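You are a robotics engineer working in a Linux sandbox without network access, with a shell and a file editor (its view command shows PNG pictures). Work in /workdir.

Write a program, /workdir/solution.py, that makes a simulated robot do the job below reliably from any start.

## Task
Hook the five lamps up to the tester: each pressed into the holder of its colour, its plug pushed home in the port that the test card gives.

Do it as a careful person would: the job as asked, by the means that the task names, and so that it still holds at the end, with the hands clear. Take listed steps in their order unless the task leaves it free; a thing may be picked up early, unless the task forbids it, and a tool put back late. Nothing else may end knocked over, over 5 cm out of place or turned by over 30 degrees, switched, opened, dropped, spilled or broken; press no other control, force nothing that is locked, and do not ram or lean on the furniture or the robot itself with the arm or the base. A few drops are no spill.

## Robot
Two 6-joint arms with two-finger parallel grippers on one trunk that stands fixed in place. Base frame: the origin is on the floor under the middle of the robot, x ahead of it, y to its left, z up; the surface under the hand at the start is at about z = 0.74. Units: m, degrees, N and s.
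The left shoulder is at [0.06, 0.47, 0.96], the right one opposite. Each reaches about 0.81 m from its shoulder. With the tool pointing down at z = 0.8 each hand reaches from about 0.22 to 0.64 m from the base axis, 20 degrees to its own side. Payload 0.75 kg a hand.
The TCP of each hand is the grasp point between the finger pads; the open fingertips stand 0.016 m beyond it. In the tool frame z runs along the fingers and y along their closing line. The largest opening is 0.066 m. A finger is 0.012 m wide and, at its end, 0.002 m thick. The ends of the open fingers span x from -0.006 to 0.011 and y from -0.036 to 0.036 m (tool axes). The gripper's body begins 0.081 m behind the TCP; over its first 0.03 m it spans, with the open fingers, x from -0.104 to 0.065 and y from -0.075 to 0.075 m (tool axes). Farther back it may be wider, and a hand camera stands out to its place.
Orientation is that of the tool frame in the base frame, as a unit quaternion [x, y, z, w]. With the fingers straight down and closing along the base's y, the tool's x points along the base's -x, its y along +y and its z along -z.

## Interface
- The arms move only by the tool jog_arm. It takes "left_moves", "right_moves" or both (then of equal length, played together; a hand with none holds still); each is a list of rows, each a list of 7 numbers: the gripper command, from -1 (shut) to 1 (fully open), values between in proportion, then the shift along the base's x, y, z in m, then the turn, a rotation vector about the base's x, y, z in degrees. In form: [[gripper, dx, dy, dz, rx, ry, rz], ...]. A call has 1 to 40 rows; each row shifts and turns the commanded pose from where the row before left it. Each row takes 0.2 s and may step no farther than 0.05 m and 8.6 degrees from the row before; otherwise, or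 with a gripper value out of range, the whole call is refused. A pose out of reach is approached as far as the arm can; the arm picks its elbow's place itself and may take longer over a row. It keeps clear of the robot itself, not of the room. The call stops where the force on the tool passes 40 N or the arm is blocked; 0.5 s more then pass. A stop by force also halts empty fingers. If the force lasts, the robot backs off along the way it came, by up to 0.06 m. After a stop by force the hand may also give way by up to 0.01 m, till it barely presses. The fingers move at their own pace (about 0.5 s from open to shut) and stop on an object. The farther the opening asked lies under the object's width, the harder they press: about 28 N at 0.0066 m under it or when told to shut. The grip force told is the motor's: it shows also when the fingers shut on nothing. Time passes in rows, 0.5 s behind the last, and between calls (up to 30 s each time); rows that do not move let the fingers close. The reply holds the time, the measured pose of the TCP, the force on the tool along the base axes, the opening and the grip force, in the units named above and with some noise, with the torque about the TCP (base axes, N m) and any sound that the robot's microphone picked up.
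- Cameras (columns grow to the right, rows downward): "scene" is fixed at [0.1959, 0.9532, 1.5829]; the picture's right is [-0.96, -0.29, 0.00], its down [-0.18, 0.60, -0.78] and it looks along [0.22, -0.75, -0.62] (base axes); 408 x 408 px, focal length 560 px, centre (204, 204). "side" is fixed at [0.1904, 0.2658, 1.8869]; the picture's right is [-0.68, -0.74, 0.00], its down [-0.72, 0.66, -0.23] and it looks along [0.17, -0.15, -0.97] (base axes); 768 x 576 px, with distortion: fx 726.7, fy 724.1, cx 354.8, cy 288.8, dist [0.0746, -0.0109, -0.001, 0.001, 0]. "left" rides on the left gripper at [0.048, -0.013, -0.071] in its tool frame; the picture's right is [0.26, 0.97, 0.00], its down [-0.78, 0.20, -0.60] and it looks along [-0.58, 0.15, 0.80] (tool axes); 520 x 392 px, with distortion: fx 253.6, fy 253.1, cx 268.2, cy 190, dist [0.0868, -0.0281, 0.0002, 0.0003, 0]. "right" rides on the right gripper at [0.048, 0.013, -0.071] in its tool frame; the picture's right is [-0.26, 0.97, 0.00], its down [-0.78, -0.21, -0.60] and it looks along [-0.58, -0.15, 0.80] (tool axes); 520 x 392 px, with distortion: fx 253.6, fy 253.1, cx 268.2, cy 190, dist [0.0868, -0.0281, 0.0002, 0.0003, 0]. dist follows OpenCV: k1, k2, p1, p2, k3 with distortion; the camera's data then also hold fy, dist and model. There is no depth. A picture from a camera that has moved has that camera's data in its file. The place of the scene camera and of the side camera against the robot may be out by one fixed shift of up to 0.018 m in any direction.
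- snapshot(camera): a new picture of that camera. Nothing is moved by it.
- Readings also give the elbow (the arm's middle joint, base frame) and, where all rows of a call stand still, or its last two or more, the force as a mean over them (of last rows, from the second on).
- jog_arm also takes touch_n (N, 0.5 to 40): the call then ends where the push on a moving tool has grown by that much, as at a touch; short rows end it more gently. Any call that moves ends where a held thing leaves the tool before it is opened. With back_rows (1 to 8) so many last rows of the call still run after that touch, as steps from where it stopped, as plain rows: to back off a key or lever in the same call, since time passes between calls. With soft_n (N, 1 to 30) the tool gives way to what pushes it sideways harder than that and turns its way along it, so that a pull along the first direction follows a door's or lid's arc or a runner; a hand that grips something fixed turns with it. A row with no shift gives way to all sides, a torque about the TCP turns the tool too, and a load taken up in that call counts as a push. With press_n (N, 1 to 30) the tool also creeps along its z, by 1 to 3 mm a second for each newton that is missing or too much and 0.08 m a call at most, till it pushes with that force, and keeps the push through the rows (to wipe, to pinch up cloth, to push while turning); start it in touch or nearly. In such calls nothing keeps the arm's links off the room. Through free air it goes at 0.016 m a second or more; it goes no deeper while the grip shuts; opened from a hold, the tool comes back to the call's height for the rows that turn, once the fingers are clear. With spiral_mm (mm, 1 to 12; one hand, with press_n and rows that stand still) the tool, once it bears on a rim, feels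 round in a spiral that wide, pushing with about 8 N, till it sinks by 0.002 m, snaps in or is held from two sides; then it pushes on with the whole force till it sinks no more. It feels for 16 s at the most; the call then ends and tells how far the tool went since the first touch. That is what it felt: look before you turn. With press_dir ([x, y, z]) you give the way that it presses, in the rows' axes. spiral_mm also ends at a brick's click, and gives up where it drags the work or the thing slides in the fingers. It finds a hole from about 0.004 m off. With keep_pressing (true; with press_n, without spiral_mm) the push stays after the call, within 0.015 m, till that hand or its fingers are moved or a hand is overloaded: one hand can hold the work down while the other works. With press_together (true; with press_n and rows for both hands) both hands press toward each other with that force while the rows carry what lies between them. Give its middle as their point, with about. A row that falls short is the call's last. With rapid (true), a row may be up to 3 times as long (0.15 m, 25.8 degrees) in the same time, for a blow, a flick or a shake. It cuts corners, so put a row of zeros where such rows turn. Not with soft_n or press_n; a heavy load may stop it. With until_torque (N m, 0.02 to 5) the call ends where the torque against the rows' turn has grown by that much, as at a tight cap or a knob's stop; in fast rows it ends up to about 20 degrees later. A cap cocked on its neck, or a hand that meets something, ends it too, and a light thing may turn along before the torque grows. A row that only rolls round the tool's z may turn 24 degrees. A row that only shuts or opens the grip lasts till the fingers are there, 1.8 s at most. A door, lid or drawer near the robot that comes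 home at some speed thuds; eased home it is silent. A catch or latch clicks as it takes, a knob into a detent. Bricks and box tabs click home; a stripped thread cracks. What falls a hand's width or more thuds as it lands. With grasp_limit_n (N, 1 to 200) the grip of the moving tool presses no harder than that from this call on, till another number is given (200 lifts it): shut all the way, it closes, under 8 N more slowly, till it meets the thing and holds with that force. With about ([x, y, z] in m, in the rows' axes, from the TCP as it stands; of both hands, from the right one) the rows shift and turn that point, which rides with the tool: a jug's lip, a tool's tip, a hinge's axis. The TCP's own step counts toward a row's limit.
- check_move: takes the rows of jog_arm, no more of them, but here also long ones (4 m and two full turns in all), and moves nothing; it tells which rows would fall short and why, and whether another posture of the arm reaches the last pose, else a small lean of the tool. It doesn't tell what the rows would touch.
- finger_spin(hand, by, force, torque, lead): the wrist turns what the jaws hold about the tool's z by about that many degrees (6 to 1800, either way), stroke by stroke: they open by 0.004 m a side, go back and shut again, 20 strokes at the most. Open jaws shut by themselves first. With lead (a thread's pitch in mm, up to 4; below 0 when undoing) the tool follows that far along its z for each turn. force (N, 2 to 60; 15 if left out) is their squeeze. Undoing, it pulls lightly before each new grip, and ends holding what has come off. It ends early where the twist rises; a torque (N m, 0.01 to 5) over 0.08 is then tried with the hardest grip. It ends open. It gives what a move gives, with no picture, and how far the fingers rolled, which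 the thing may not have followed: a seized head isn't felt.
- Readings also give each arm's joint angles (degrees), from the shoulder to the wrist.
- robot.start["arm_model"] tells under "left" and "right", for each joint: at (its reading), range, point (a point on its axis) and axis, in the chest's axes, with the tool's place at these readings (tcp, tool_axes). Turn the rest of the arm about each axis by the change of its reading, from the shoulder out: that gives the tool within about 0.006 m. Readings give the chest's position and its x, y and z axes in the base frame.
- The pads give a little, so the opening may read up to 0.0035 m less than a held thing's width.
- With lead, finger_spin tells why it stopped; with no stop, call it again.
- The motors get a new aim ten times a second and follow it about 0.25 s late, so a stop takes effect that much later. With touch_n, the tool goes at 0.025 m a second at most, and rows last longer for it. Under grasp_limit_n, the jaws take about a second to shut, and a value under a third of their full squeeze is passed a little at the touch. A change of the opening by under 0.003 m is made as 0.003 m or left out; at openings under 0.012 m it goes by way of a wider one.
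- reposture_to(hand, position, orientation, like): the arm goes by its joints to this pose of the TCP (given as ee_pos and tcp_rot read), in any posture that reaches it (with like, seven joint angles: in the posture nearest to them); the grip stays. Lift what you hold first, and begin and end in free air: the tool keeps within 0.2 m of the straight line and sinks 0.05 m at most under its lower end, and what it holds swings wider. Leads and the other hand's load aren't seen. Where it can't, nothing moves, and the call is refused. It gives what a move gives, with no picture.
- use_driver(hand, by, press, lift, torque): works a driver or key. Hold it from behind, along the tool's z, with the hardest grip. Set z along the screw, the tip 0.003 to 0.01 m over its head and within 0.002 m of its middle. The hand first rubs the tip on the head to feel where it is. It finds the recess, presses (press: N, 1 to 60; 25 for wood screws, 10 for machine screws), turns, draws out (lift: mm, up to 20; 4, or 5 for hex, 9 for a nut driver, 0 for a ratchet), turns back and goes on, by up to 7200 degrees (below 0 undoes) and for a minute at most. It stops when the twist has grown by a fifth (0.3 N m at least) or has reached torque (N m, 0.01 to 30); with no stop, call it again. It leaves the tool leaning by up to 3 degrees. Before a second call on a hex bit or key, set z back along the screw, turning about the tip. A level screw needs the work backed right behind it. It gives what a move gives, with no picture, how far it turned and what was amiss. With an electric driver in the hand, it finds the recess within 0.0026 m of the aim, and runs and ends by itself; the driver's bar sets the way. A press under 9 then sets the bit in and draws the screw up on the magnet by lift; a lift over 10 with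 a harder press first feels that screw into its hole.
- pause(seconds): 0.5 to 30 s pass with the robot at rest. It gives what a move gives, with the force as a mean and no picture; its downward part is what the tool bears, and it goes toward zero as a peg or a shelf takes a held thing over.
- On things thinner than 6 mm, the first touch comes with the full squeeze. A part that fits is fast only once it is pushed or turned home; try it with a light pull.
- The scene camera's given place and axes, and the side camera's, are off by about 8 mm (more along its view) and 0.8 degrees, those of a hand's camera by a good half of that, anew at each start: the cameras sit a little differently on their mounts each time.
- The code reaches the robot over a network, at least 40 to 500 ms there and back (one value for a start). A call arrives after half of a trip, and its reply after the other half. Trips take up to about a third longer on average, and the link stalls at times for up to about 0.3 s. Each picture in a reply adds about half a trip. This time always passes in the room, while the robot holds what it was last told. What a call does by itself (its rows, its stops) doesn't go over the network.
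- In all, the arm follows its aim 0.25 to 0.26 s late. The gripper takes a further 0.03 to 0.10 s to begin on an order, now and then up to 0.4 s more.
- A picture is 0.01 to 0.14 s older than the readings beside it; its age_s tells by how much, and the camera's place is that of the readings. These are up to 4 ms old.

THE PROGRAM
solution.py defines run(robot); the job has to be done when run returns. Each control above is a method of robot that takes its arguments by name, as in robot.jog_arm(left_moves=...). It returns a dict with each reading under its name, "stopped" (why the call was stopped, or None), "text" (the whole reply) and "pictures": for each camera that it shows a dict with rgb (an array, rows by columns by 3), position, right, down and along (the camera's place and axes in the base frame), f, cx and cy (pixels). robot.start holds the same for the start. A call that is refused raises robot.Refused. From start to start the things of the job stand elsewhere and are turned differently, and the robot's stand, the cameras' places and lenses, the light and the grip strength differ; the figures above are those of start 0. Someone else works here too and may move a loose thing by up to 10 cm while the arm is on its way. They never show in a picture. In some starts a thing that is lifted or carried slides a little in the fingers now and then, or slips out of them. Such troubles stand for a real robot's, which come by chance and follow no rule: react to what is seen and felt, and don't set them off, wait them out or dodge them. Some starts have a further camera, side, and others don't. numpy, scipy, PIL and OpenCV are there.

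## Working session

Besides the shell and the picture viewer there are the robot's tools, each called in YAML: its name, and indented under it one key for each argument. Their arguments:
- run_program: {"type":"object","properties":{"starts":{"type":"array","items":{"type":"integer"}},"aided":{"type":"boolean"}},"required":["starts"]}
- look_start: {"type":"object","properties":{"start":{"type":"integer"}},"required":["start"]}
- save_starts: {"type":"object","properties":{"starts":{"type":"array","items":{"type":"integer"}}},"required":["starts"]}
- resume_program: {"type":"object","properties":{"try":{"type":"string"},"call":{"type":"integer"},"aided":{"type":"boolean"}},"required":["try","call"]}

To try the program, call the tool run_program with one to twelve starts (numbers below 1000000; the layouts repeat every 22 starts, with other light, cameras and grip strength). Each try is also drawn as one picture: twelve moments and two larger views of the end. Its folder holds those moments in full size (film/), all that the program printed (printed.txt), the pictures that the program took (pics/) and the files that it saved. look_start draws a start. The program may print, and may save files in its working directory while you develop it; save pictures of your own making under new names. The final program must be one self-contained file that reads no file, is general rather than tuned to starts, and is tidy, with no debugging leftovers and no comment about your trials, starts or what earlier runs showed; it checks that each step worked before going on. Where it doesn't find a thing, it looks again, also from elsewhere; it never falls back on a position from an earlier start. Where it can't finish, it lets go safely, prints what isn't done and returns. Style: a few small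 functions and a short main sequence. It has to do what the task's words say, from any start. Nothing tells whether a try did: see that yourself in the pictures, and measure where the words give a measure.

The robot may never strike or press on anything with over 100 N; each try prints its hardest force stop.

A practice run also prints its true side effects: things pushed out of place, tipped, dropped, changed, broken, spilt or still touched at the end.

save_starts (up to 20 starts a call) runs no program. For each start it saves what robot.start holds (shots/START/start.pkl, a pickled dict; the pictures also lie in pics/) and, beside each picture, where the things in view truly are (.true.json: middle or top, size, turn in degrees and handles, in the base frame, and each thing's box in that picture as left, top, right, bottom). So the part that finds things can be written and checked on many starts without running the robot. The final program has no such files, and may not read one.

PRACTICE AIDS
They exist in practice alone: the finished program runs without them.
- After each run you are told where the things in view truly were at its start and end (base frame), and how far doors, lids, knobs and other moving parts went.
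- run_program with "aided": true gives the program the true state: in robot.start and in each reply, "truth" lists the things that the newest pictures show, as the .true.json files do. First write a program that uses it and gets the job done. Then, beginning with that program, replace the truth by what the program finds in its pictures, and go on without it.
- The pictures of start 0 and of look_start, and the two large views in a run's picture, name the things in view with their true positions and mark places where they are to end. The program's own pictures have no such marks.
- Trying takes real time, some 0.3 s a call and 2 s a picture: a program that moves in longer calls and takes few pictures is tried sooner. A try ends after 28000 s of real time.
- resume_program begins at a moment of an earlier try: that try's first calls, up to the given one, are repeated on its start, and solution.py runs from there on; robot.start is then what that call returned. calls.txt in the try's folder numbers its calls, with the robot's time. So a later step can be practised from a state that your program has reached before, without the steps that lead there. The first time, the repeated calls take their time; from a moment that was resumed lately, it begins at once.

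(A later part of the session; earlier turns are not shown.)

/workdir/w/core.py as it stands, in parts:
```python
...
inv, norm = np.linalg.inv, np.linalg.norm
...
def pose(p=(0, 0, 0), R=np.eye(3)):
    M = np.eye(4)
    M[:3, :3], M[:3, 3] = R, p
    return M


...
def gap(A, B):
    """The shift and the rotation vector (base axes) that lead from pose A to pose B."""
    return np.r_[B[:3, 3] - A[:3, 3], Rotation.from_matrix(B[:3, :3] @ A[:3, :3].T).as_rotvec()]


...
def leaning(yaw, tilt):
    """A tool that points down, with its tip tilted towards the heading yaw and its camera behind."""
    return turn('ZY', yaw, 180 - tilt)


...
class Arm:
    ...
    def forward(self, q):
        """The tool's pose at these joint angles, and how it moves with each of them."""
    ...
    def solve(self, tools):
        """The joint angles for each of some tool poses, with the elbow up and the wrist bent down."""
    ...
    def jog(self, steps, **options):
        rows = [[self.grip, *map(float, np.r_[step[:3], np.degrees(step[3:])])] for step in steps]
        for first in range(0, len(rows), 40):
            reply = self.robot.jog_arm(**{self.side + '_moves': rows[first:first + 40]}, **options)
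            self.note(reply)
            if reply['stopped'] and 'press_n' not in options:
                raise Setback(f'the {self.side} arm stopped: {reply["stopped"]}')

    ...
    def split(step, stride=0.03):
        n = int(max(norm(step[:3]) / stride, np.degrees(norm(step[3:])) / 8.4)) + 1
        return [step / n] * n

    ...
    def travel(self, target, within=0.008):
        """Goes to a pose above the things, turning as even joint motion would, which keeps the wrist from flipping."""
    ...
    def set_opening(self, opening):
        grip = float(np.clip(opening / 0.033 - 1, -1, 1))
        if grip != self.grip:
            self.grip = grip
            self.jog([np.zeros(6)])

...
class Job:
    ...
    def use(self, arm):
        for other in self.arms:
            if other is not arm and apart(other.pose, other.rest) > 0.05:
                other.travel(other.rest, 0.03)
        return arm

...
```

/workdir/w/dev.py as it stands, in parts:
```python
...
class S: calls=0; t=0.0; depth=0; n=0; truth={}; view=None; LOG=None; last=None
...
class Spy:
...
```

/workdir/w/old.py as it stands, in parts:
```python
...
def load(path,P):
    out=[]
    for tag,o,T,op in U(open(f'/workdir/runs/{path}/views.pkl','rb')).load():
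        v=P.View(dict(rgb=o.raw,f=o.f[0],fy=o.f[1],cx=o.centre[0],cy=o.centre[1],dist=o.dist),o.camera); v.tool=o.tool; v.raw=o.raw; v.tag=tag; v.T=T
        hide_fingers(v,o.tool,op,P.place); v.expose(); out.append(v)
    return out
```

```bash
cd /workdir/w; cat > t24.py <<'E'
import pickle,numpy as np
np.set_printoptions(precision=2,suppress=True,linewidth=200)
D=pickle.load(open('/workdir/runs/017_start19/D.pkl','rb'))
prev=None
for side,tag,qa,q,F,T,J,qr,txt in D[:17]:
    print(tag,'lag',np.degrees(qa-q),'moved',None if prev is None else np.degrees(q-prev),'tau',-J.T@np.r_[F,T]); prev=q
for s in (19,4,10):
    D=pickle.load(open(f'/workdir/runs/017_start{s}/D.pkl','rb'))
    for side in ('left','right'):
        E=[d for d in D if d[0]==side]; sg=np.array([1,1,-1,1,-1,1])
        lag=np.degrees([d[2]-d[3] for d in E]); tau=np.array([-d[6].T@np.r_[d[4],d[5]] for d in E])
        print(s,side,'give',np.array([np.polyfit(tau[:,j],lag[:,j],1) for j in range(6)]).T.ravel(), any(d[8] for d in E))
        for k in range(3):
            a,b=lag[17*k+15],lag[17*k+16]; print('   play',(a-b)/2*sg,'mid',(a+b)/2,'q',np.degrees(E[17*k][3]).round())
E
python3 t24.py
```

```text
(0, 0, 2) lag [ 0.18  1.11 -2.42 -0.09  0.68  0.54] moved None tau [ 1.11 -1.15 -4.2  -0.15 -2.83  0.14]
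(0, 1, 0.1) lag [ 0.3   0.95 -2.16 -0.17  0.51  0.55] moved [-0.02  0.26 -0.36  0.18  0.07  0.1 ] tau [ 1.13 -0.79 -3.71 -0.12 -2.62  0.12]
(0, 2, 0.1) lag [ 0.32  0.92 -2.13  0.03  0.53  0.48] moved [ 0.09  0.13 -0.13 -0.11 -0.12  0.16] tau [ 1.37 -0.78 -3.65 -0.05 -2.5   0.13]
(0, 3, 0.03) lag [ 0.32  0.87 -1.97 -0.07  0.29  0.37] moved [ 0.03  0.08 -0.19  0.14  0.21  0.14] tau [ 1.5  -0.48 -3.    0.06 -2.25  0.13]
(0, 4, 0.03) lag [ 0.33  0.91 -2.05 -0.05  0.67  0.41] moved [ 0.03 -0.01  0.05  0.01 -0.42 -0.01] tau [ 0.54 -1.03 -2.56 -0.15 -1.66  0.06]
(0, 5, -0.3) lag [-0.01  0.64 -1.79  0.01  1.24 -0.03] moved [ 0.03 -0.03  0.04 -0.36 -0.27  0.14] tau [-0.35  1.31  2.03  0.15  1.13  0.  ]
(0, 6, -0.3) lag [-0.21  0.4  -1.78 -0.11  1.5  -0.24] moved [-0.09 -0.07  0.29 -0.18  0.04 -0.09] tau [-1.17  0.88  2.95 -0.06  2.02 -0.15]
(0, 7, -0.3) lag [-0.16  0.12 -1.74 -0.07  1.38 -0.07] moved [-0.35 -0.02  0.25 -0.35  0.42 -0.46] tau [-1.01  0.36  3.33  0.06  2.49 -0.08]
(0, 8, -0.3) lag [-0.07 -0.2  -1.79 -0.3   1.39  0.09] moved [-0.4   0.02  0.36 -0.07  0.29 -0.46] tau [-1.04 -0.68  3.15  0.03  2.71 -0.12]
(0, 9, -0.3) lag [-0.2  -0.37 -1.53 -0.17  1.27 -0.04] moved [-0.16 -0.13  0.04 -0.43  0.41 -0.18] tau [-0.91 -0.77  3.26  0.12  2.84 -0.06]
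(0, 10, -0.3) lag [-0.08 -0.4  -1.43 -0.36  1.21  0.25] moved [-0.43 -0.26  0.2  -0.1   0.37 -0.59] tau [-1.28 -0.06  3.62  0.19  2.77 -0.06]
(0, 11, -0.3) lag [-0.22 -0.46 -1.42 -0.19  0.97  0.1 ] moved [-0.15 -0.24  0.29 -0.47  0.53 -0.15] tau [-1.78  0.    3.55 -0.07  2.82 -0.13]
(0, 12, -0.05) lag [-0.25 -0.46 -1.38 -0.27  0.99  0.1 ] moved [-0.02 -0.05  0.01  0.02  0.03 -0.05] tau [-2.05 -0.61  3.61 -0.23  3.09 -0.19]
(0, 13, -0.05) lag [-0.12 -0.57 -1.18 -0.34  0.94  0.28] moved [-0.18  0.06 -0.15  0.03  0.1  -0.24] tau [-1.08 -0.71  2.99 -0.    2.6  -0.15]
(0, 14, 0) lag [-0.12 -0.57 -1.18 -0.34  0.94  0.28] moved [0. 0. 0. 0. 0. 0.] tau [-1.14 -0.27  3.33  0.08  2.67 -0.13]
(0, 15, 3) lag [ 0.17  1.18 -2.41 -0.11  0.77  0.6 ] moved [ 2.72  1.25 -1.76  2.77 -2.83  2.68] tau [ 1.27 -0.9  -4.01 -0.02 -2.78  0.17]
(0, 16, -3) lag [-0.01 -0.57 -0.99 -0.33  0.91  0.19] moved [-2.82 -1.25  1.57 -2.79  2.86 -2.59] tau [-1.44 -0.68  3.44 -0.07  2.97 -0.17]
19 left give [ 0.19 -0.28  0.11  0.49  0.18  1.43  0.32  0.27 -1.01 -0.58 -0.47  0.63] False
   play [0.09 0.87 0.71 0.11 0.07 0.2 ] mid [ 0.08  0.31 -1.7  -0.22  0.84  0.4 ] q [ 60.  33.  75. -25.  52.  62.]
   play [ 0.14  0.71  0.74  0.41 -0.07  0.19] mid [ 0.27  0.56 -1.52 -0.78  0.55  0.77] q [ 33.  18.  97. -15.  43.  43.]
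   play [ 0.38  0.47  0.63 -0.08  0.13  0.79] mid [ 0.74  0.54 -0.02 -0.61 -2.62  0.61] q [ 41.  -1. 128.  32.  41. -70.]
19 right give [ 0.24 -0.02  0.15  0.58  0.06  1.01  0.24  0.15 -0.53 -0.44 -0.55  0.37] False
   play [0.09 0.76 0.51 0.14 0.27 0.42] mid [ 0.02  0.03 -1.12  0.03  0.52  0.04] q [ 60.  33.  75. -26.  53.  63.]
   play [ 0.1   0.69  0.66  0.37  0.12 -0.04] mid [ 0.12  0.28 -0.9  -0.54  0.35  0.42] q [ 33.  18.  97. -16.  43.  44.]
   play [ 0.22  0.42  0.46  0.55  0.12 -0.11] mid [ 0.87  0.44  0.3  -0.89 -2.66  0.84] q [ 41.  -1. 127.  32.  41. -70.]
4 left give [ 0.28 -0.09  0.15  0.33  0.09  1.4   0.32  0.47 -0.66 -0.75 -0.78  0.62] False
   play [0.04 0.68 0.45 0.35 0.05 0.34] mid [-0.01  0.51 -1.58 -0.59  0.78  0.38] q [ 60.  33.  75. -25.  53.  62.]
   play [0.26 0.69 0.58 0.06 0.18 0.45] mid [ 0.18  0.71 -1.01 -1.3   0.1   1.36] q [ 33.  18.  97. -15.  43.  43.]
   play [0.29 0.48 0.51 0.2  0.11 0.31] mid [ 0.65  0.4   0.53 -0.42 -3.07  0.2 ] q [ 41.  -1. 127.  32.  42. -69.]
4 right give [ 0.21  0.17  0.13  0.68  0.13  1.58  0.18 -0.09 -0.88 -0.19 -0.08  0.19] False
   play [0.08 0.93 0.64 0.25 0.13 0.4 ] mid [ 0.19 -0.1  -1.58  0.23  0.87 -0.13] q [ 60.  34.  75. -26.  53.  62.]
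   play [0.03 0.61 0.4  0.37 0.24 0.12] mid [ 0.11 -0.05 -1.29 -0.04  0.75  0.03] q [ 34.  19.  97. -17.  42.  44.]
   play [0.23 0.53 0.51 0.32 0.17 0.22] mid [ 0.53  0.14 -0.45 -1.24 -1.15  1.11] q [ 41.  -1. 128.  32.  40. -70.]
10 left give [ 0.26 -0.08  0.14  0.64  0.07  0.28  0.28  0.45 -0.57 -0.54 -0.82  0.58] False
   play [ 0.    0.92  0.9   0.57 -0.01 -0.21] mid [ 0.14  0.28 -1.17 -0.37  0.52  0.63] q [ 60.  33.  75. -25.  53.  61.]
   play [ 0.18  0.72  0.74  0.26 -0.01  0.21] mid [ 0.13  0.58 -1.   -1.    0.21  1.1 ] q [ 33.  18.  97. -16.  43.  43.]
   play [0.3  0.49 0.46 0.28 0.25 0.01] mid [ 0.84  0.66  0.69 -0.19 -3.42  0.2 ] q [ 41.  -1. 127.  32.  41. -69.]
10 right give [ 0.23  0.52  0.14  0.09  0.11  2.09 -0.03  0.07 -0.95  0.11 -0.02 -0.05] False
   play [0.   0.68 0.19 0.27 0.43 0.28] mid [-0.21 -0.38 -1.18  0.79  0.31 -0.78] q [ 60.  34.  75. -27.  53.  63.]
   play [0.19 0.72 0.37 0.22 0.21 0.36] mid [-0.37 -0.17 -0.94  0.78  0.39 -0.89] q [ 34.  18.  98. -17.  42.  45.]
   play [0.29 0.44 0.36 0.24 0.19 0.12] mid [ 0.49  0.33 -0.79 -1.31 -0.71  1.39] q [ 42.  -1. 128.  33.  39. -70.]
```

```bash
cd /workdir/w; cat > t24.py <<'E'
import pickle,numpy as np
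from core import *
np.set_printoptions(precision=2,suppress=True,linewidth=200)
D=pickle.load(open('/workdir/runs/017_start19/D.pkl','rb'))
class R: start=pickle.load(open('/workdir/shots/19/start.pkl','rb'))
a=Arm(R,'left')
for side,tag,qa,q,F,T,J,qr,txt in D[:17]+D[48:51]:
    print(tag[2],'aim-read',np.degrees(qa-qr),'solve-read',np.degrees(q-qr),'cart',gap(a.forward(q)[0],a.forward(qa)[0])*([1000]*3+[57.3]*3),F,T)
print(R.start['left_tcp_rot'],R.start['left_ee_pos'],R.start['arm_model']['left'])
E
python3 t24.py; sed -n 3,5p ../runs/017_start19/calls.txt | cut -c1-400
```

```text
2 aim-read [ 0.26  1.1  -2.38 -0.16  0.67  0.55] solve-read [ 0.07 -0.01  0.04 -0.07 -0.02  0.  ] cart [ 3.27 -7.7   3.39 -0.76 -0.42  0.54] [-6.9 12.7 -0.5] [ 0.17 -0.04 -0.06]
0.1 aim-read [ 0.36  1.   -2.18 -0.16  0.57  0.55] solve-read [ 0.05  0.05 -0.02  0.01  0.05  0.  ] cart [ 2.09 -7.94  3.6  -0.78 -0.49  0.33] [-6.2 11.8  0.1] [ 0.17  0.02 -0.05]
0.1 aim-read [ 0.36  0.9  -2.08 -0.06  0.47  0.55] solve-read [ 0.04 -0.02  0.05 -0.1  -0.06  0.06] cart [ 1.4  -8.09  3.5  -0.84 -0.32  0.33] [-5.7 12.1 -0.1] [ 0.04 -0.02 -0.13]
0.03 aim-read [ 0.29  0.93 -2.11 -0.03  0.44  0.38] solve-read [-0.04  0.06 -0.14  0.04  0.15  0.  ] cart [ 1.46 -8.19  3.39 -0.85 -0.45  0.1 ] [-4.3 10.4  0.5] [ 0.17  0.06 -0.07]
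0.03 aim-read [ 0.32  0.96 -2.14 -0.    0.61  0.31] solve-read [-0.01  0.05 -0.09  0.05 -0.06 -0.11] cart [ 1.22 -7.29  3.07 -0.59 -0.32  0.29] [-3.9  6.8 -0.8] [0.18 0.02 0.02]
-0.3 aim-read [ 0.02  0.66 -1.84 -0.    1.21  0.01] solve-read [ 0.02  0.02 -0.05 -0.01 -0.03  0.04] cart [ 2.89 -2.66  3.55  0.06 -0.15  0.49] [ 2.6 -4.3  1.7] [-0.12  0.06 -0.08]
-0.3 aim-read [-0.18  0.36 -1.64 -0.3   1.31 -0.09] solve-read [ 0.03 -0.05  0.14 -0.19 -0.19  0.14] cart [ 4.72 -0.62  5.73  0.24 -0.31  0.58] [ 4.1 -9.1  0.4] [-0.19  0.06  0.06]
-0.3 aim-read [-0.18  0.06 -1.64 -0.1   1.21 -0.09] solve-read [-0.02 -0.06  0.09 -0.04 -0.17 -0.02] cart [ 4.31 -1.35  8.33 -0.16 -0.41  0.64] [  6.3 -11.2  -0.8] [-0.19  0.07 -0.02]
-0.3 aim-read [-0.08 -0.24 -1.74 -0.3   1.31  0.11] solve-read [-0.02 -0.04  0.05 -0.01 -0.08  0.02] cart [ 4.37 -2.17 12.12 -0.44 -0.77  0.62] [  7.4 -12.8  -2.9] [-0.15  0.    0.06]
-0.3 aim-read [-0.18 -0.34 -1.64 -0.1   1.31 -0.09] solve-read [ 0.02  0.02 -0.11  0.06  0.04 -0.06] cart [ 4.7  -0.87 12.12 -0.46 -0.68  0.65] [  8.2 -13.1  -3.1] [-0.16  0.01 -0.02]
-0.3 aim-read [-0.08 -0.44 -1.34 -0.4   1.21  0.31] solve-read [-0.01 -0.04  0.09 -0.04  0.    0.05] cart [ 3.99 -1.25 12.13 -0.5  -0.8   0.69] [  7.5 -13.3  -1.6] [ 0.   -0.04  0.07]
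-0.3 aim-read [-0.18 -0.44 -1.34 -0.3   1.01  0.21] solve-read [ 0.04  0.02  0.08 -0.11  0.04  0.11] cart [ 4.95 -1.22 12.64 -0.75 -0.79  0.67] [  6.4 -13.2  -1.6] [-0.15  0.01  0.07]
-0.05 aim-read [-0.23 -0.49 -1.29 -0.35  0.96  0.16] solve-read [ 0.02 -0.03  0.09 -0.09 -0.03  0.06] cart [ 5.21 -0.73 12.45 -0.65 -0.82  0.68] [  7.1 -15.   -2.8] [-0.15  0.08  0.13]
-0.05 aim-read [-0.08 -0.54 -1.24 -0.4   1.01  0.31] solve-read [ 0.03  0.03 -0.06 -0.06  0.07  0.02] cart [ 3.96 -0.94 12.45 -0.67 -0.84  0.66] [  7.2 -12.2  -2.8] [-0.14  0.01  0.09]
0 aim-read [-0.08 -0.54 -1.24 -0.4   1.01  0.31] solve-read [ 0.03  0.03 -0.06 -0.06  0.07  0.02] cart [ 3.96 -0.94 12.45 -0.67 -0.84  0.66] [  7.3 -12.5  -2. ] [-0.1   0.    0.09]
3 aim-read [ 0.22  1.16 -2.44 -0.2   0.81  0.71] solve-read [ 0.05 -0.02 -0.02 -0.09  0.04  0.11] cart [ 3.16 -7.24  2.54 -0.65 -0.33  0.62] [-6.3 13.1  0. ] [ 0.15 -0.06 -0.11]
-3 aim-read [ 0.02 -0.54 -1.04 -0.3   0.91  0.21] solve-read [ 0.03  0.02 -0.05  0.02 -0.    0.01] cart [ 2.66 -0.94 11.25 -0.49 -0.75  0.47] [  7.8 -13.9  -2.9] [-0.18  0.04  0.09]
0 aim-read [ 0.45  0.19  0.3  -0.88 -2.27  0.21] solve-read [-0.02  0.01 -0.01  0.08 -0.   -0.25] cart [ 4.31 -0.85 -2.64  0.19 -1.85  0.3 ] [ 5.6 -6.6 -2.1] [-0.05  0.04  0.18]
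3 aim-read [ 1.14  0.99 -0.6  -0.68 -2.76  1.31] solve-read [ 0.03 -0.02  0.05  0.01 -0.01 -0.09] cart [ 5.97 -7.86 -2.28 -0.23 -1.76  0.92] [-5.1  7.2 -0.4] [ 0.07 -0.02 -0.2 ]
-3 aim-read [ 0.45  0.09  0.6  -0.68 -2.47 -0.09] solve-read [ 0.08  0.02 -0.   -0.14  0.03  0.09] cart [ 3.91 -0.44 -2.94 -0.05 -1.96  0.16] [ 6.8 -7.5 -2.1] [-0.09 -0.01  0.19]
[0.002, 1.0, 0.01, -0.006] [0.2692, 0.1073, 1.0671] {'at': [60.03, 12.82, 0.0, 71.93, 0.02, 96.63, 59.8], 'range': [[-175.0, 175.0], [-104.0, 70.0], [0.0, 0.0], [2.0, 178.0], [-175.0, 175.0], [-105.0, 126.0], [-175.0, 175.0]], 'point': [[0.06, 0.47, -0.048], [0.06, 0.47, 0.0], [0.06, 0.47, 0.0], [0.1223, 0.362, 0.2793], [0.2218, 0.1895, 0.2976], [0.2715, 0.1033, 0.3068], [0.2702, 0.1054, 0.2021]], 'axis': [[0.0, 0.0, -1.0], [0.8662, 0.4996, 0.0], [0.0, 0.0, 0.0], [0.8662, 0.4996, 0.0], [-0.4975, 0.8626, -0.0916], [0.8663, 0.4996, -0.0004], [0.0123, -0.0206, 0.9997]], 'slides': [False, False, False, False, False, False, False], 'tcp': [0.2691, 0.1074, 0.1071], 'tool_axes': [[-0.9999, 0.0031, 0.0116], [0.0033, 0.9998, 0.0206], [-0.0115, 0.0206, -0.9997]]}
3 13.2 s jog_arm
4 14.2 s jog_arm
5 15.0 s jog_arm
```

```bash
cd /workdir/w; cat > ../solution.py <<'E'
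import sys; sys.path.insert(0,'/workdir/w')
import dev,pickle
from dev import *
def run(robot):
    job=Job(robot); D=[]
    for a in job.arms: a.robot=Spy(robot)
    a=job.use(job.arms[1]); a.set_opening(0)
    for k,(h,t) in enumerate(((0,30),(-40,35),(70,30))):
        M=pose([0.40,-0.44 ,0.775])@leaning(h,t); a.travel(M); A=a.pose.copy()
        for i in range(14):
            g=np.r_[0,0,-0.004,0,0,0]; a.jog([g,np.zeros(6),np.zeros(6),np.zeros(6)]); A=pose(g[:3])@A; r=S.last
            q=a.solve(a.pose[None])[0]; D.append((k,a.solve(A[None])[0]-q,np.array(r['right_mean force']),np.array(r['right_torque']),a.forward(q)[1],a.pose,q))
            if norm(a.force)>27: break
        a.jog(a.split(np.r_[0,0,0.08,0,0,0]))
    pickle.dump(D,open('D.pkl','wb'))
E
cat > t24.py <<'E'
import pickle,numpy as np
from core import *
np.set_printoptions(precision=2,suppress=True,linewidth=200)
for s in (19,4,10):
    D=pickle.load(open(f'/workdir/runs/017_start{s}/D.pkl','rb'))
    class R: start=pickle.load(open(f'/workdir/shots/{s}/start.pkl','rb'))
    for side in ('left','right'):
        a=Arm(R,side); E=[d for d in D if d[0]==side]
        lag=np.degrees([d[2]-d[3] for d in E]).reshape(3,17,6)
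        tau=np.array([-d[6].T@np.r_[d[4],np.cross(-0.2047*a.forward(d[3])[0][:3,2],d[4])] for d in E]).reshape(3,17,6)
        l,t=(x-x.mean(1,keepdims=True) for x in (lag,tau))
        print(s,side,'give',((l*t).sum((0,1))/(t*t).sum((0,1)))[:3],'tau+',[(tau[k,15,:3]*[1,1,-1]).round(1).tolist() for k in range(3)],'tau-',[(tau[k,16,:3]*[1,1,-1]).round(1).tolist() for k in range(3)])
E
python3 t24.py
```

```text
19 left give [0.44 0.31 0.35] tau+ [[0.4, 1.8, 1.3], [0.4, 1.3, 1.5], [0.6, 1.0, 1.6]] tau- [[-0.3, -3.5, -0.6], [-0.1, -2.3, -1.1], [-0.4, -1.9, -1.2]]
19 right give [0.6  0.32 0.39] tau+ [[-0.2, 2.0, 1.0], [0.5, 1.7, 1.0], [0.4, 1.2, 1.6]] tau- [[-0.1, -3.3, -0.6], [0.0, -3.0, -0.8], [-0.5, -1.9, -1.0]]
4 left give [0.58 0.33 0.41] tau+ [[-0.1, 1.6, 1.3], [0.2, 1.5, 1.3], [0.5, 0.8, 1.5]] tau- [[-0.3, -3.2, -0.7], [-0.2, -2.4, -0.9], [-0.3, -1.8, -0.9]]
4 right give [0.52 0.32 0.35] tau+ [[0.2, 1.8, 1.0], [0.2, 1.2, 1.2], [0.3, 0.8, 1.2]] tau- [[-0.3, -3.1, -0.5], [-0.1, -2.3, -0.8], [-0.1, -1.8, -0.6]]
10 left give [0.5  0.33 0.39] tau+ [[0.3, 2.0, 1.0], [0.5, 1.8, 0.9], [0.5, 0.9, 1.2]] tau- [[-0.5, -2.6, -0.8], [-0.4, -2.7, -0.8], [-0.3, -1.6, -0.8]]
10 right give [0.45 0.33 0.43] tau+ [[0.3, 2.0, 0.8], [0.2, 1.4, 0.4], [0.4, 0.6, 1.1]] tau- [[-0.7, -3.0, -0.4], [-0.3, -2.3, -1.0], [-0.3, -2.0, -0.5]]
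```

run_program:
  starts: [19,0]
  aided: true

```text
start 19: the program ran to its end; ended at 62 s after 37 calls; force stops 0; side effects: none; picture: runs/018_start19/film.png
truly, at the start (base frame, m): orange lamp lead middle [0.378, 0.119, 0.747]; orange plate lamp middle [0.514, 0.155, 0.774], turned -97.0 degrees; orange lamp plug middle [0.322, -0.025, 0.746], turned -98.0 degrees; red lamp lead middle [0.383, -0.247, 0.747]; red plate lamp middle [0.536, -0.272, 0.774], turned -90.0 degrees; red lamp plug middle [0.311, -0.126, 0.746], turned -97.0 degrees; white lamp lead middle [0.361, 0.275, 0.747]; white plate lamp middle [0.526, 0.264, 0.774], turned -97.0 degrees; white lamp plug middle [0.238, 0.206, 0.746], turned 56.0 degrees; blue lamp lead middle [0.37, -0.319, 0.747]; blue plate lamp middle [0.536, -0.327, 0.774], turned -90.0 degrees; blue lamp plug middle [0.256, -0.236, 0.746], turned 123.0 degrees; green lamp lead middle [0.365, 0.202, 0.747]; green plate lamp middle [0.52, 0.209, 0.774], turned -97.0 degrees; green lamp plug middle [0.28, 0.091, 0.746], turned -89.0 degrees; lamp tester middle [0.504, -0.041, 0.768], turned -102.0 degrees
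truly, at the end (base frame, m): orange lamp lead middle [0.378, 0.119, 0.747]; orange plate lamp middle [0.514, 0.155, 0.774], turned -97.0 degrees; orange lamp plug middle [0.322, -0.025, 0.746], turned -98.0 degrees; red lamp lead middle [0.383, -0.247, 0.747]; red plate lamp middle [0.536, -0.272, 0.774], turned -90.0 degrees; red lamp plug middle [0.311, -0.126, 0.746], turned -97.0 degrees; white lamp lead middle [0.361, 0.275, 0.747]; white plate lamp middle [0.526, 0.264, 0.774], turned -97.0 degrees; white lamp plug middle [0.238, 0.206, 0.746], turned 56.0 degrees; blue lamp lead middle [0.37, -0.319, 0.747]; blue plate lamp middle [0.536, -0.327, 0.774], turned -90.0 degrees; blue lamp plug middle [0.256, -0.236, 0.746], turned 123.0 degrees; green lamp lead middle [0.365, 0.202, 0.747]; green plate lamp middle [0.52, 0.209, 0.774], turned -97.0 degrees; green lamp plug middle [0.28, 0.091, 0.746], turned -89.0 degrees; gold bolt pot middle [0.425, -0.645, 0.769], turned 21.0 degrees

start 0: the program ran to its end; ended at 62 s after 37 calls; force stops 0; side effects: none; picture: runs/018_start0/film.png
truly, at the start (base frame, m): orange lamp lead middle [0.454, 0.211, 0.747]; orange plate lamp middle [0.583, 0.267, 0.774], turned -88.0 degrees; orange lamp plug middle [0.42, 0.06, 0.746], turned -89.0 degrees; red lamp lead middle [0.446, -0.164, 0.747]; red plate lamp middle [0.598, -0.192, 0.774], turned -91.0 degrees; red lamp plug middle [0.376, -0.042, 0.746], turned -98.0 degrees; white lamp lead middle [0.413, 0.363, 0.747]; white plate lamp middle [0.578, 0.377, 0.774], turned -88.0 degrees; white lamp plug middle [0.302, 0.276, 0.746], turned 64.0 degrees; blue lamp lead middle [0.431, -0.236, 0.747]; blue plate lamp middle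 [0.597, -0.247, 0.774], turned -91.0 degrees; blue lamp plug middle [0.319, -0.151, 0.746], turned 122.0 degrees; green lamp lead middle [0.429, 0.291, 0.747]; green plate lamp middle [0.58, 0.322, 0.774], turned -88.0 degrees; green lamp plug middle [0.361, 0.168, 0.746], turned -80.0 degrees; brown kit mailer front wall middle [0.322, 0.84, 0.741], turned to 0.0 degrees (shut 90.0, open 0.0)
truly, at the end (base frame, m): orange lamp lead middle [0.454, 0.211, 0.747]; orange plate lamp middle [0.583, 0.267, 0.774], turned -88.0 degrees; orange lamp plug middle [0.42, 0.06, 0.746], turned -89.0 degrees; red lamp lead middle [0.446, -0.164, 0.747]; red plate lamp middle [0.598, -0.192, 0.774], turned -91.0 degrees; red lamp plug middle [0.376, -0.042, 0.746], turned -98.0 degrees; white lamp lead middle [0.413, 0.363, 0.747]; white plate lamp middle [0.578, 0.377, 0.774], turned -88.0 degrees; white lamp plug middle [0.302, 0.276, 0.746], turned 64.0 degrees; blue lamp lead middle [0.431, -0.236, 0.747]; blue plate lamp middle [0.597, -0.247, 0.774], turned -91.0 degrees; blue lamp plug middle [0.319, -0.151, 0.746], turned 122.0 degrees; green lamp lead middle [0.429, 0.291, 0.747]; green plate lamp middle [0.58, 0.322, 0.774], turned -88.0 degrees; green lamp plug middle [0.361, 0.168, 0.746], turned -80.0 degrees; gold bolt pot middle [0.475, -0.545, 0.769], turned 21.0 degrees
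truly, parts that move: brown kit mailer front wall turns from 90 (shut) to 0 (open) degrees: 0 at the start, 0 to 0 on the way, 0 at the end
```

```bash
cd /workdir; wc -l w/*.py; cat w/p3_arm.py
```

```text
     3 w/build.py
   995 w/core.py
   385 w/core_old.py
   102 w/dev.py
    36 w/dev_old.py
    69 w/fit0.py
    28 w/kin.py
    17 w/lg.py
     5 w/lk.py
    15 w/mont.py
    18 w/old.py
   402 w/p1_see.py
    73 w/p2_card.py
   132 w/p3_arm.py
   388 w/p4_job.py
    22 w/shape.py
    22 w/t10.py
    22 w/t11.py
    38 w/t12.py
    10 w/t13.py
    17 w/t14.py
    14 w/t15.py
    16 w/t16.py
    14 w/t17.py
    12 w/t18.py
    41 w/t19.py
    15 w/t2.py
    17 w/t20.py
    19 w/t21.py
     8 w/t22.py
    15 w/t23.py
    12 w/t24.py
     6 w/t3.py
    17 w/t4.py
     8 w/t5.py
    32 w/t6.py
    39 w/t7.py
    67 w/t8.py
    25 w/t9.py
    17 w/tr.py
     7 w/v.py
     8 w/vv.py
  3208 total


# ---------------------------------------------------------------- the arms

class Setback(Exception):
    """A step that did not go as planned."""


class Arm:
    JOINTS = [0, 1, 3, 4, 5, 6]
    LOW, HIGH = np.array([[-170, -95, 20, -150, 12, -165], [170, 62, 168, 150, 120, 165]])
    PLAY = np.radians([0.25, 0.75, 0.5])    # how far friction holds the three big joints behind their aim
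    GIVE = np.radians(0.37)                 # and how far they give for each N m

    def __init__(self, robot, side):
        self.robot, self.side = robot, side
        model, chest = robot.start['arm_model'][side], np.array(robot.start['chest position'])
        self.zero = np.radians(model['at'])[self.JOINTS]
        self.points, self.axes = np.array(model['point'])[self.JOINTS] + chest, unit(np.array(model['axis'])[self.JOINTS])
        self.tool = pose(model['tcp'] + chest, Rotation.from_matrix(np.transpose(model['tool_axes'])).as_matrix())
        self.shoulder = self.points[1]
        self.grip, self.snapped = 1.0, False
        self.note(robot.start)
        self.mount = inv(self.pose) @ camera_of(robot.start['pictures'][side])
        self.true_mount = None
        self.rest = pose([0.3, 1.1 * self.shoulder[1], 1.0]) @ leaning(0, 0)

    def note(self, reply):
        def get(name):
            return np.array(reply[f'{self.side}_{name}'])
        self.pose = pose(get('ee_pos'), Rotation.from_quat(get('tcp_rot')).as_matrix())
        self.joints, self.force, self.opening = np.radians(get('joint angles'))[self.JOINTS], get('ft_force'), float(get('opening'))
        self.snapped |= 'snap' in str(reply.get('heard'))

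    def forward(self, q):
        """The tool's pose at these joint angles, and how it moves with each of them."""
        M, axes, points = np.eye(4), [], []
        for axis, point, R in zip(self.axes, self.points, Rotation.from_rotvec(self.axes * (q - self.zero)[:, None]).as_matrix()):
            axes.append(M[:3, :3] @ axis)
            points.append(place(M, point))
            M = M @ pose(point - R @ point, R)
        M = M @ self.tool
        return M, np.r_[np.cross(axes, M[:3, 3] - np.array(points)).T, np.transpose(axes)]

    def solve(self, tools):
        """The joint angles for each of some tool poses, with the elbow up and the wrist bent down."""
        elbow, wrist = self.points[2], self.points[4]
        a, b = norm(elbow - self.shoulder), norm(wrist - elbow)

        def angles(d):
            r = np.clip(norm(d, axis=1), abs(a - b) + 0.001, a + b - 1e-9)
            return np.c_[np.arctan2(d[:, 1], d[:, 0]) * np.sign(self.axes[0, 2]),
                         -np.arcsin(unit(d)[:, 2]) - np.arccos((a * a + r * r - b * b) / (2 * a * r)), -np.arccos((a * a + b * b - r * r) / (2 * a * b))]
        turns = angles((tools @ inv(self.tool) @ np.r_[wrist, 1])[:, :3] - self.shoulder) - angles(wrist[None] - self.shoulder)
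        R = Rotation.from_rotvec(turns[:, :1] * self.axes[0]) * Rotation.from_rotvec(turns[:, 1:] @ self.axes[1:3])
        straight, J = self.forward(np.r_[self.zero[:3], 0, 0, 0])
        F = np.c_[J[3:, 3:5], np.cross(J[3:, 3], J[3:, 4])]
        return np.c_[self.zero[:3] + turns, Rotation.from_matrix(F.T @ R.inv().as_matrix() @ tools[:, :3, :3] @ straight[:3, :3].T @ F).as_euler('XYX')]

    def strain(self, tools):
        """A cost for each tool pose that grows towards the joints' limits and the singular postures; 1 at the edge of what works."""
        q = np.degrees(self.solve(tools))
        return np.exp(np.minimum(-np.minimum(q - self.LOW, self.HIGH - q) / 10, 5)).sum(1)

    def jog(self, steps, **options):
        rows = [[self.grip, *map(float, np.r_[step[:3], np.degrees(step[3:])])] for step in steps]
        for first in range(0, len(rows), 40):
            reply = self.robot.jog_arm(**{self.side + '_moves': rows[first:first + 40]}, **options)
            self.note(reply)
            if reply['stopped'] and 'press_n' not in options:
                raise Setback(f'the {self.side} arm stopped: {reply["stopped"]}')

    @staticmethod
    def split(step, stride=0.03):
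        n = int(max(norm(step[:3]) / stride, np.degrees(norm(step[3:])) / 8.4)) + 1
        return [step / n] * n

    def slack(self, step):
        """What the aim has to move beyond a step, for the joints to overcome their friction."""
        M, J = self.forward(self.joints)
        wish = np.linalg.lstsq(J, step, rcond=None)[0][:3]
        load = (J.T @ np.r_[self.force, np.cross(-0.2 * M[:3, 2], self.force)])[:3] - [0, 0.55, 0.2]
        lag = np.clip(-self.GIVE * load, -self.PLAY, self.PLAY)
        return J[:, :3] @ ((np.sign(wish) * self.PLAY - lag) * np.minimum(abs(wish) / np.radians(0.15), 1))

    def go(self, target, within=0.004, stride=0.02, tries=6):
        """Moves straight to a pose and corrects until the readings are that near it; ends early if the hand is held up."""
        held_up = 0
        for _ in range(tries):
            start, step = self.pose, gap(self.pose, target)
            if held_up == 2 or norm(step[:3]) < within and np.degrees(norm(step[3:])) < 0.5 + 400 * within:
                break
            self.jog(self.split(step + self.slack(step), stride))
            held_up += norm(step[:3]) > 0.003 and apart(start, self.pose) < 0.25 * norm(step[:3])
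        return apart(self.pose, target)

    def travel(self, target, within=0.008):
        """Goes to a pose above the things, turning as even joint motion would, which keeps the wrist from flipping."""
        up, over = (pose(max(CLEAR - M[2, 3], 0) * Z) @ M for M in (self.pose, target))
        start, end = self.solve(np.array([up, over]))
        way, swing = over[:3, 3] - up[:3, 3], np.degrees(abs(end - start))
        shares = np.linspace(0, 1, int(max(norm(way) / 0.03, swing.sum() / 14, swing.max() / 8)) + 2)[1:-1]
        path = [self.pose, up, *(pose(up[:3, 3] + t * way, self.forward(start + t * (end - start))[0][:3, :3]) for t in shares), over, target]
        self.jog([row for step in map(gap, path, path[1:]) if step.any() for row in self.split(step)])
        self.go(target, within, tries=3)

    def press(self, newtons, direction, rows=7, **options):
        self.jog([np.zeros(6)] * rows, press_n=newtons, press_dir=list(map(float, direction)), **options)

    def set_opening(self, opening):
        grip = float(np.clip(opening / 0.033 - 1, -1, 1))
        if grip != self.grip:
            self.grip = grip
            self.jog([np.zeros(6)])

    def look(self):
        picture = self.robot.snapshot(camera=self.side)['pictures'][self.side]
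        self.pose = camera_of(picture) @ inv(self.mount)
        if self.true_mount is None:
            self.calibrate(View(picture, camera_of(picture)))
        view = View(picture, self.pose @ (self.mount if self.true_mount is None else self.true_mount))
        for side, hull in itertools.product((-1, 1), FINGER_HULLS):
            view.hide(place(self.pose, (hull + [0, self.opening / 2, 0]) * [1, side, 1]))
        view.expose()
        return view

    def calibrate(self, view):
        """Finds where the camera truly sits on the gripper, from where the fingers show."""
        pivot = pose(self.mount[:3, 3])
        fingers, _ = fit(view, finger_model(self.opening, pivot[:3, 3]), self.pose @ pivot, [5, 5, 5, 0.25, 0.25, 0.25], 0.7)
        if fingers is not None:
            self.true_mount = pivot @ inv(fingers) @ view.camera
```

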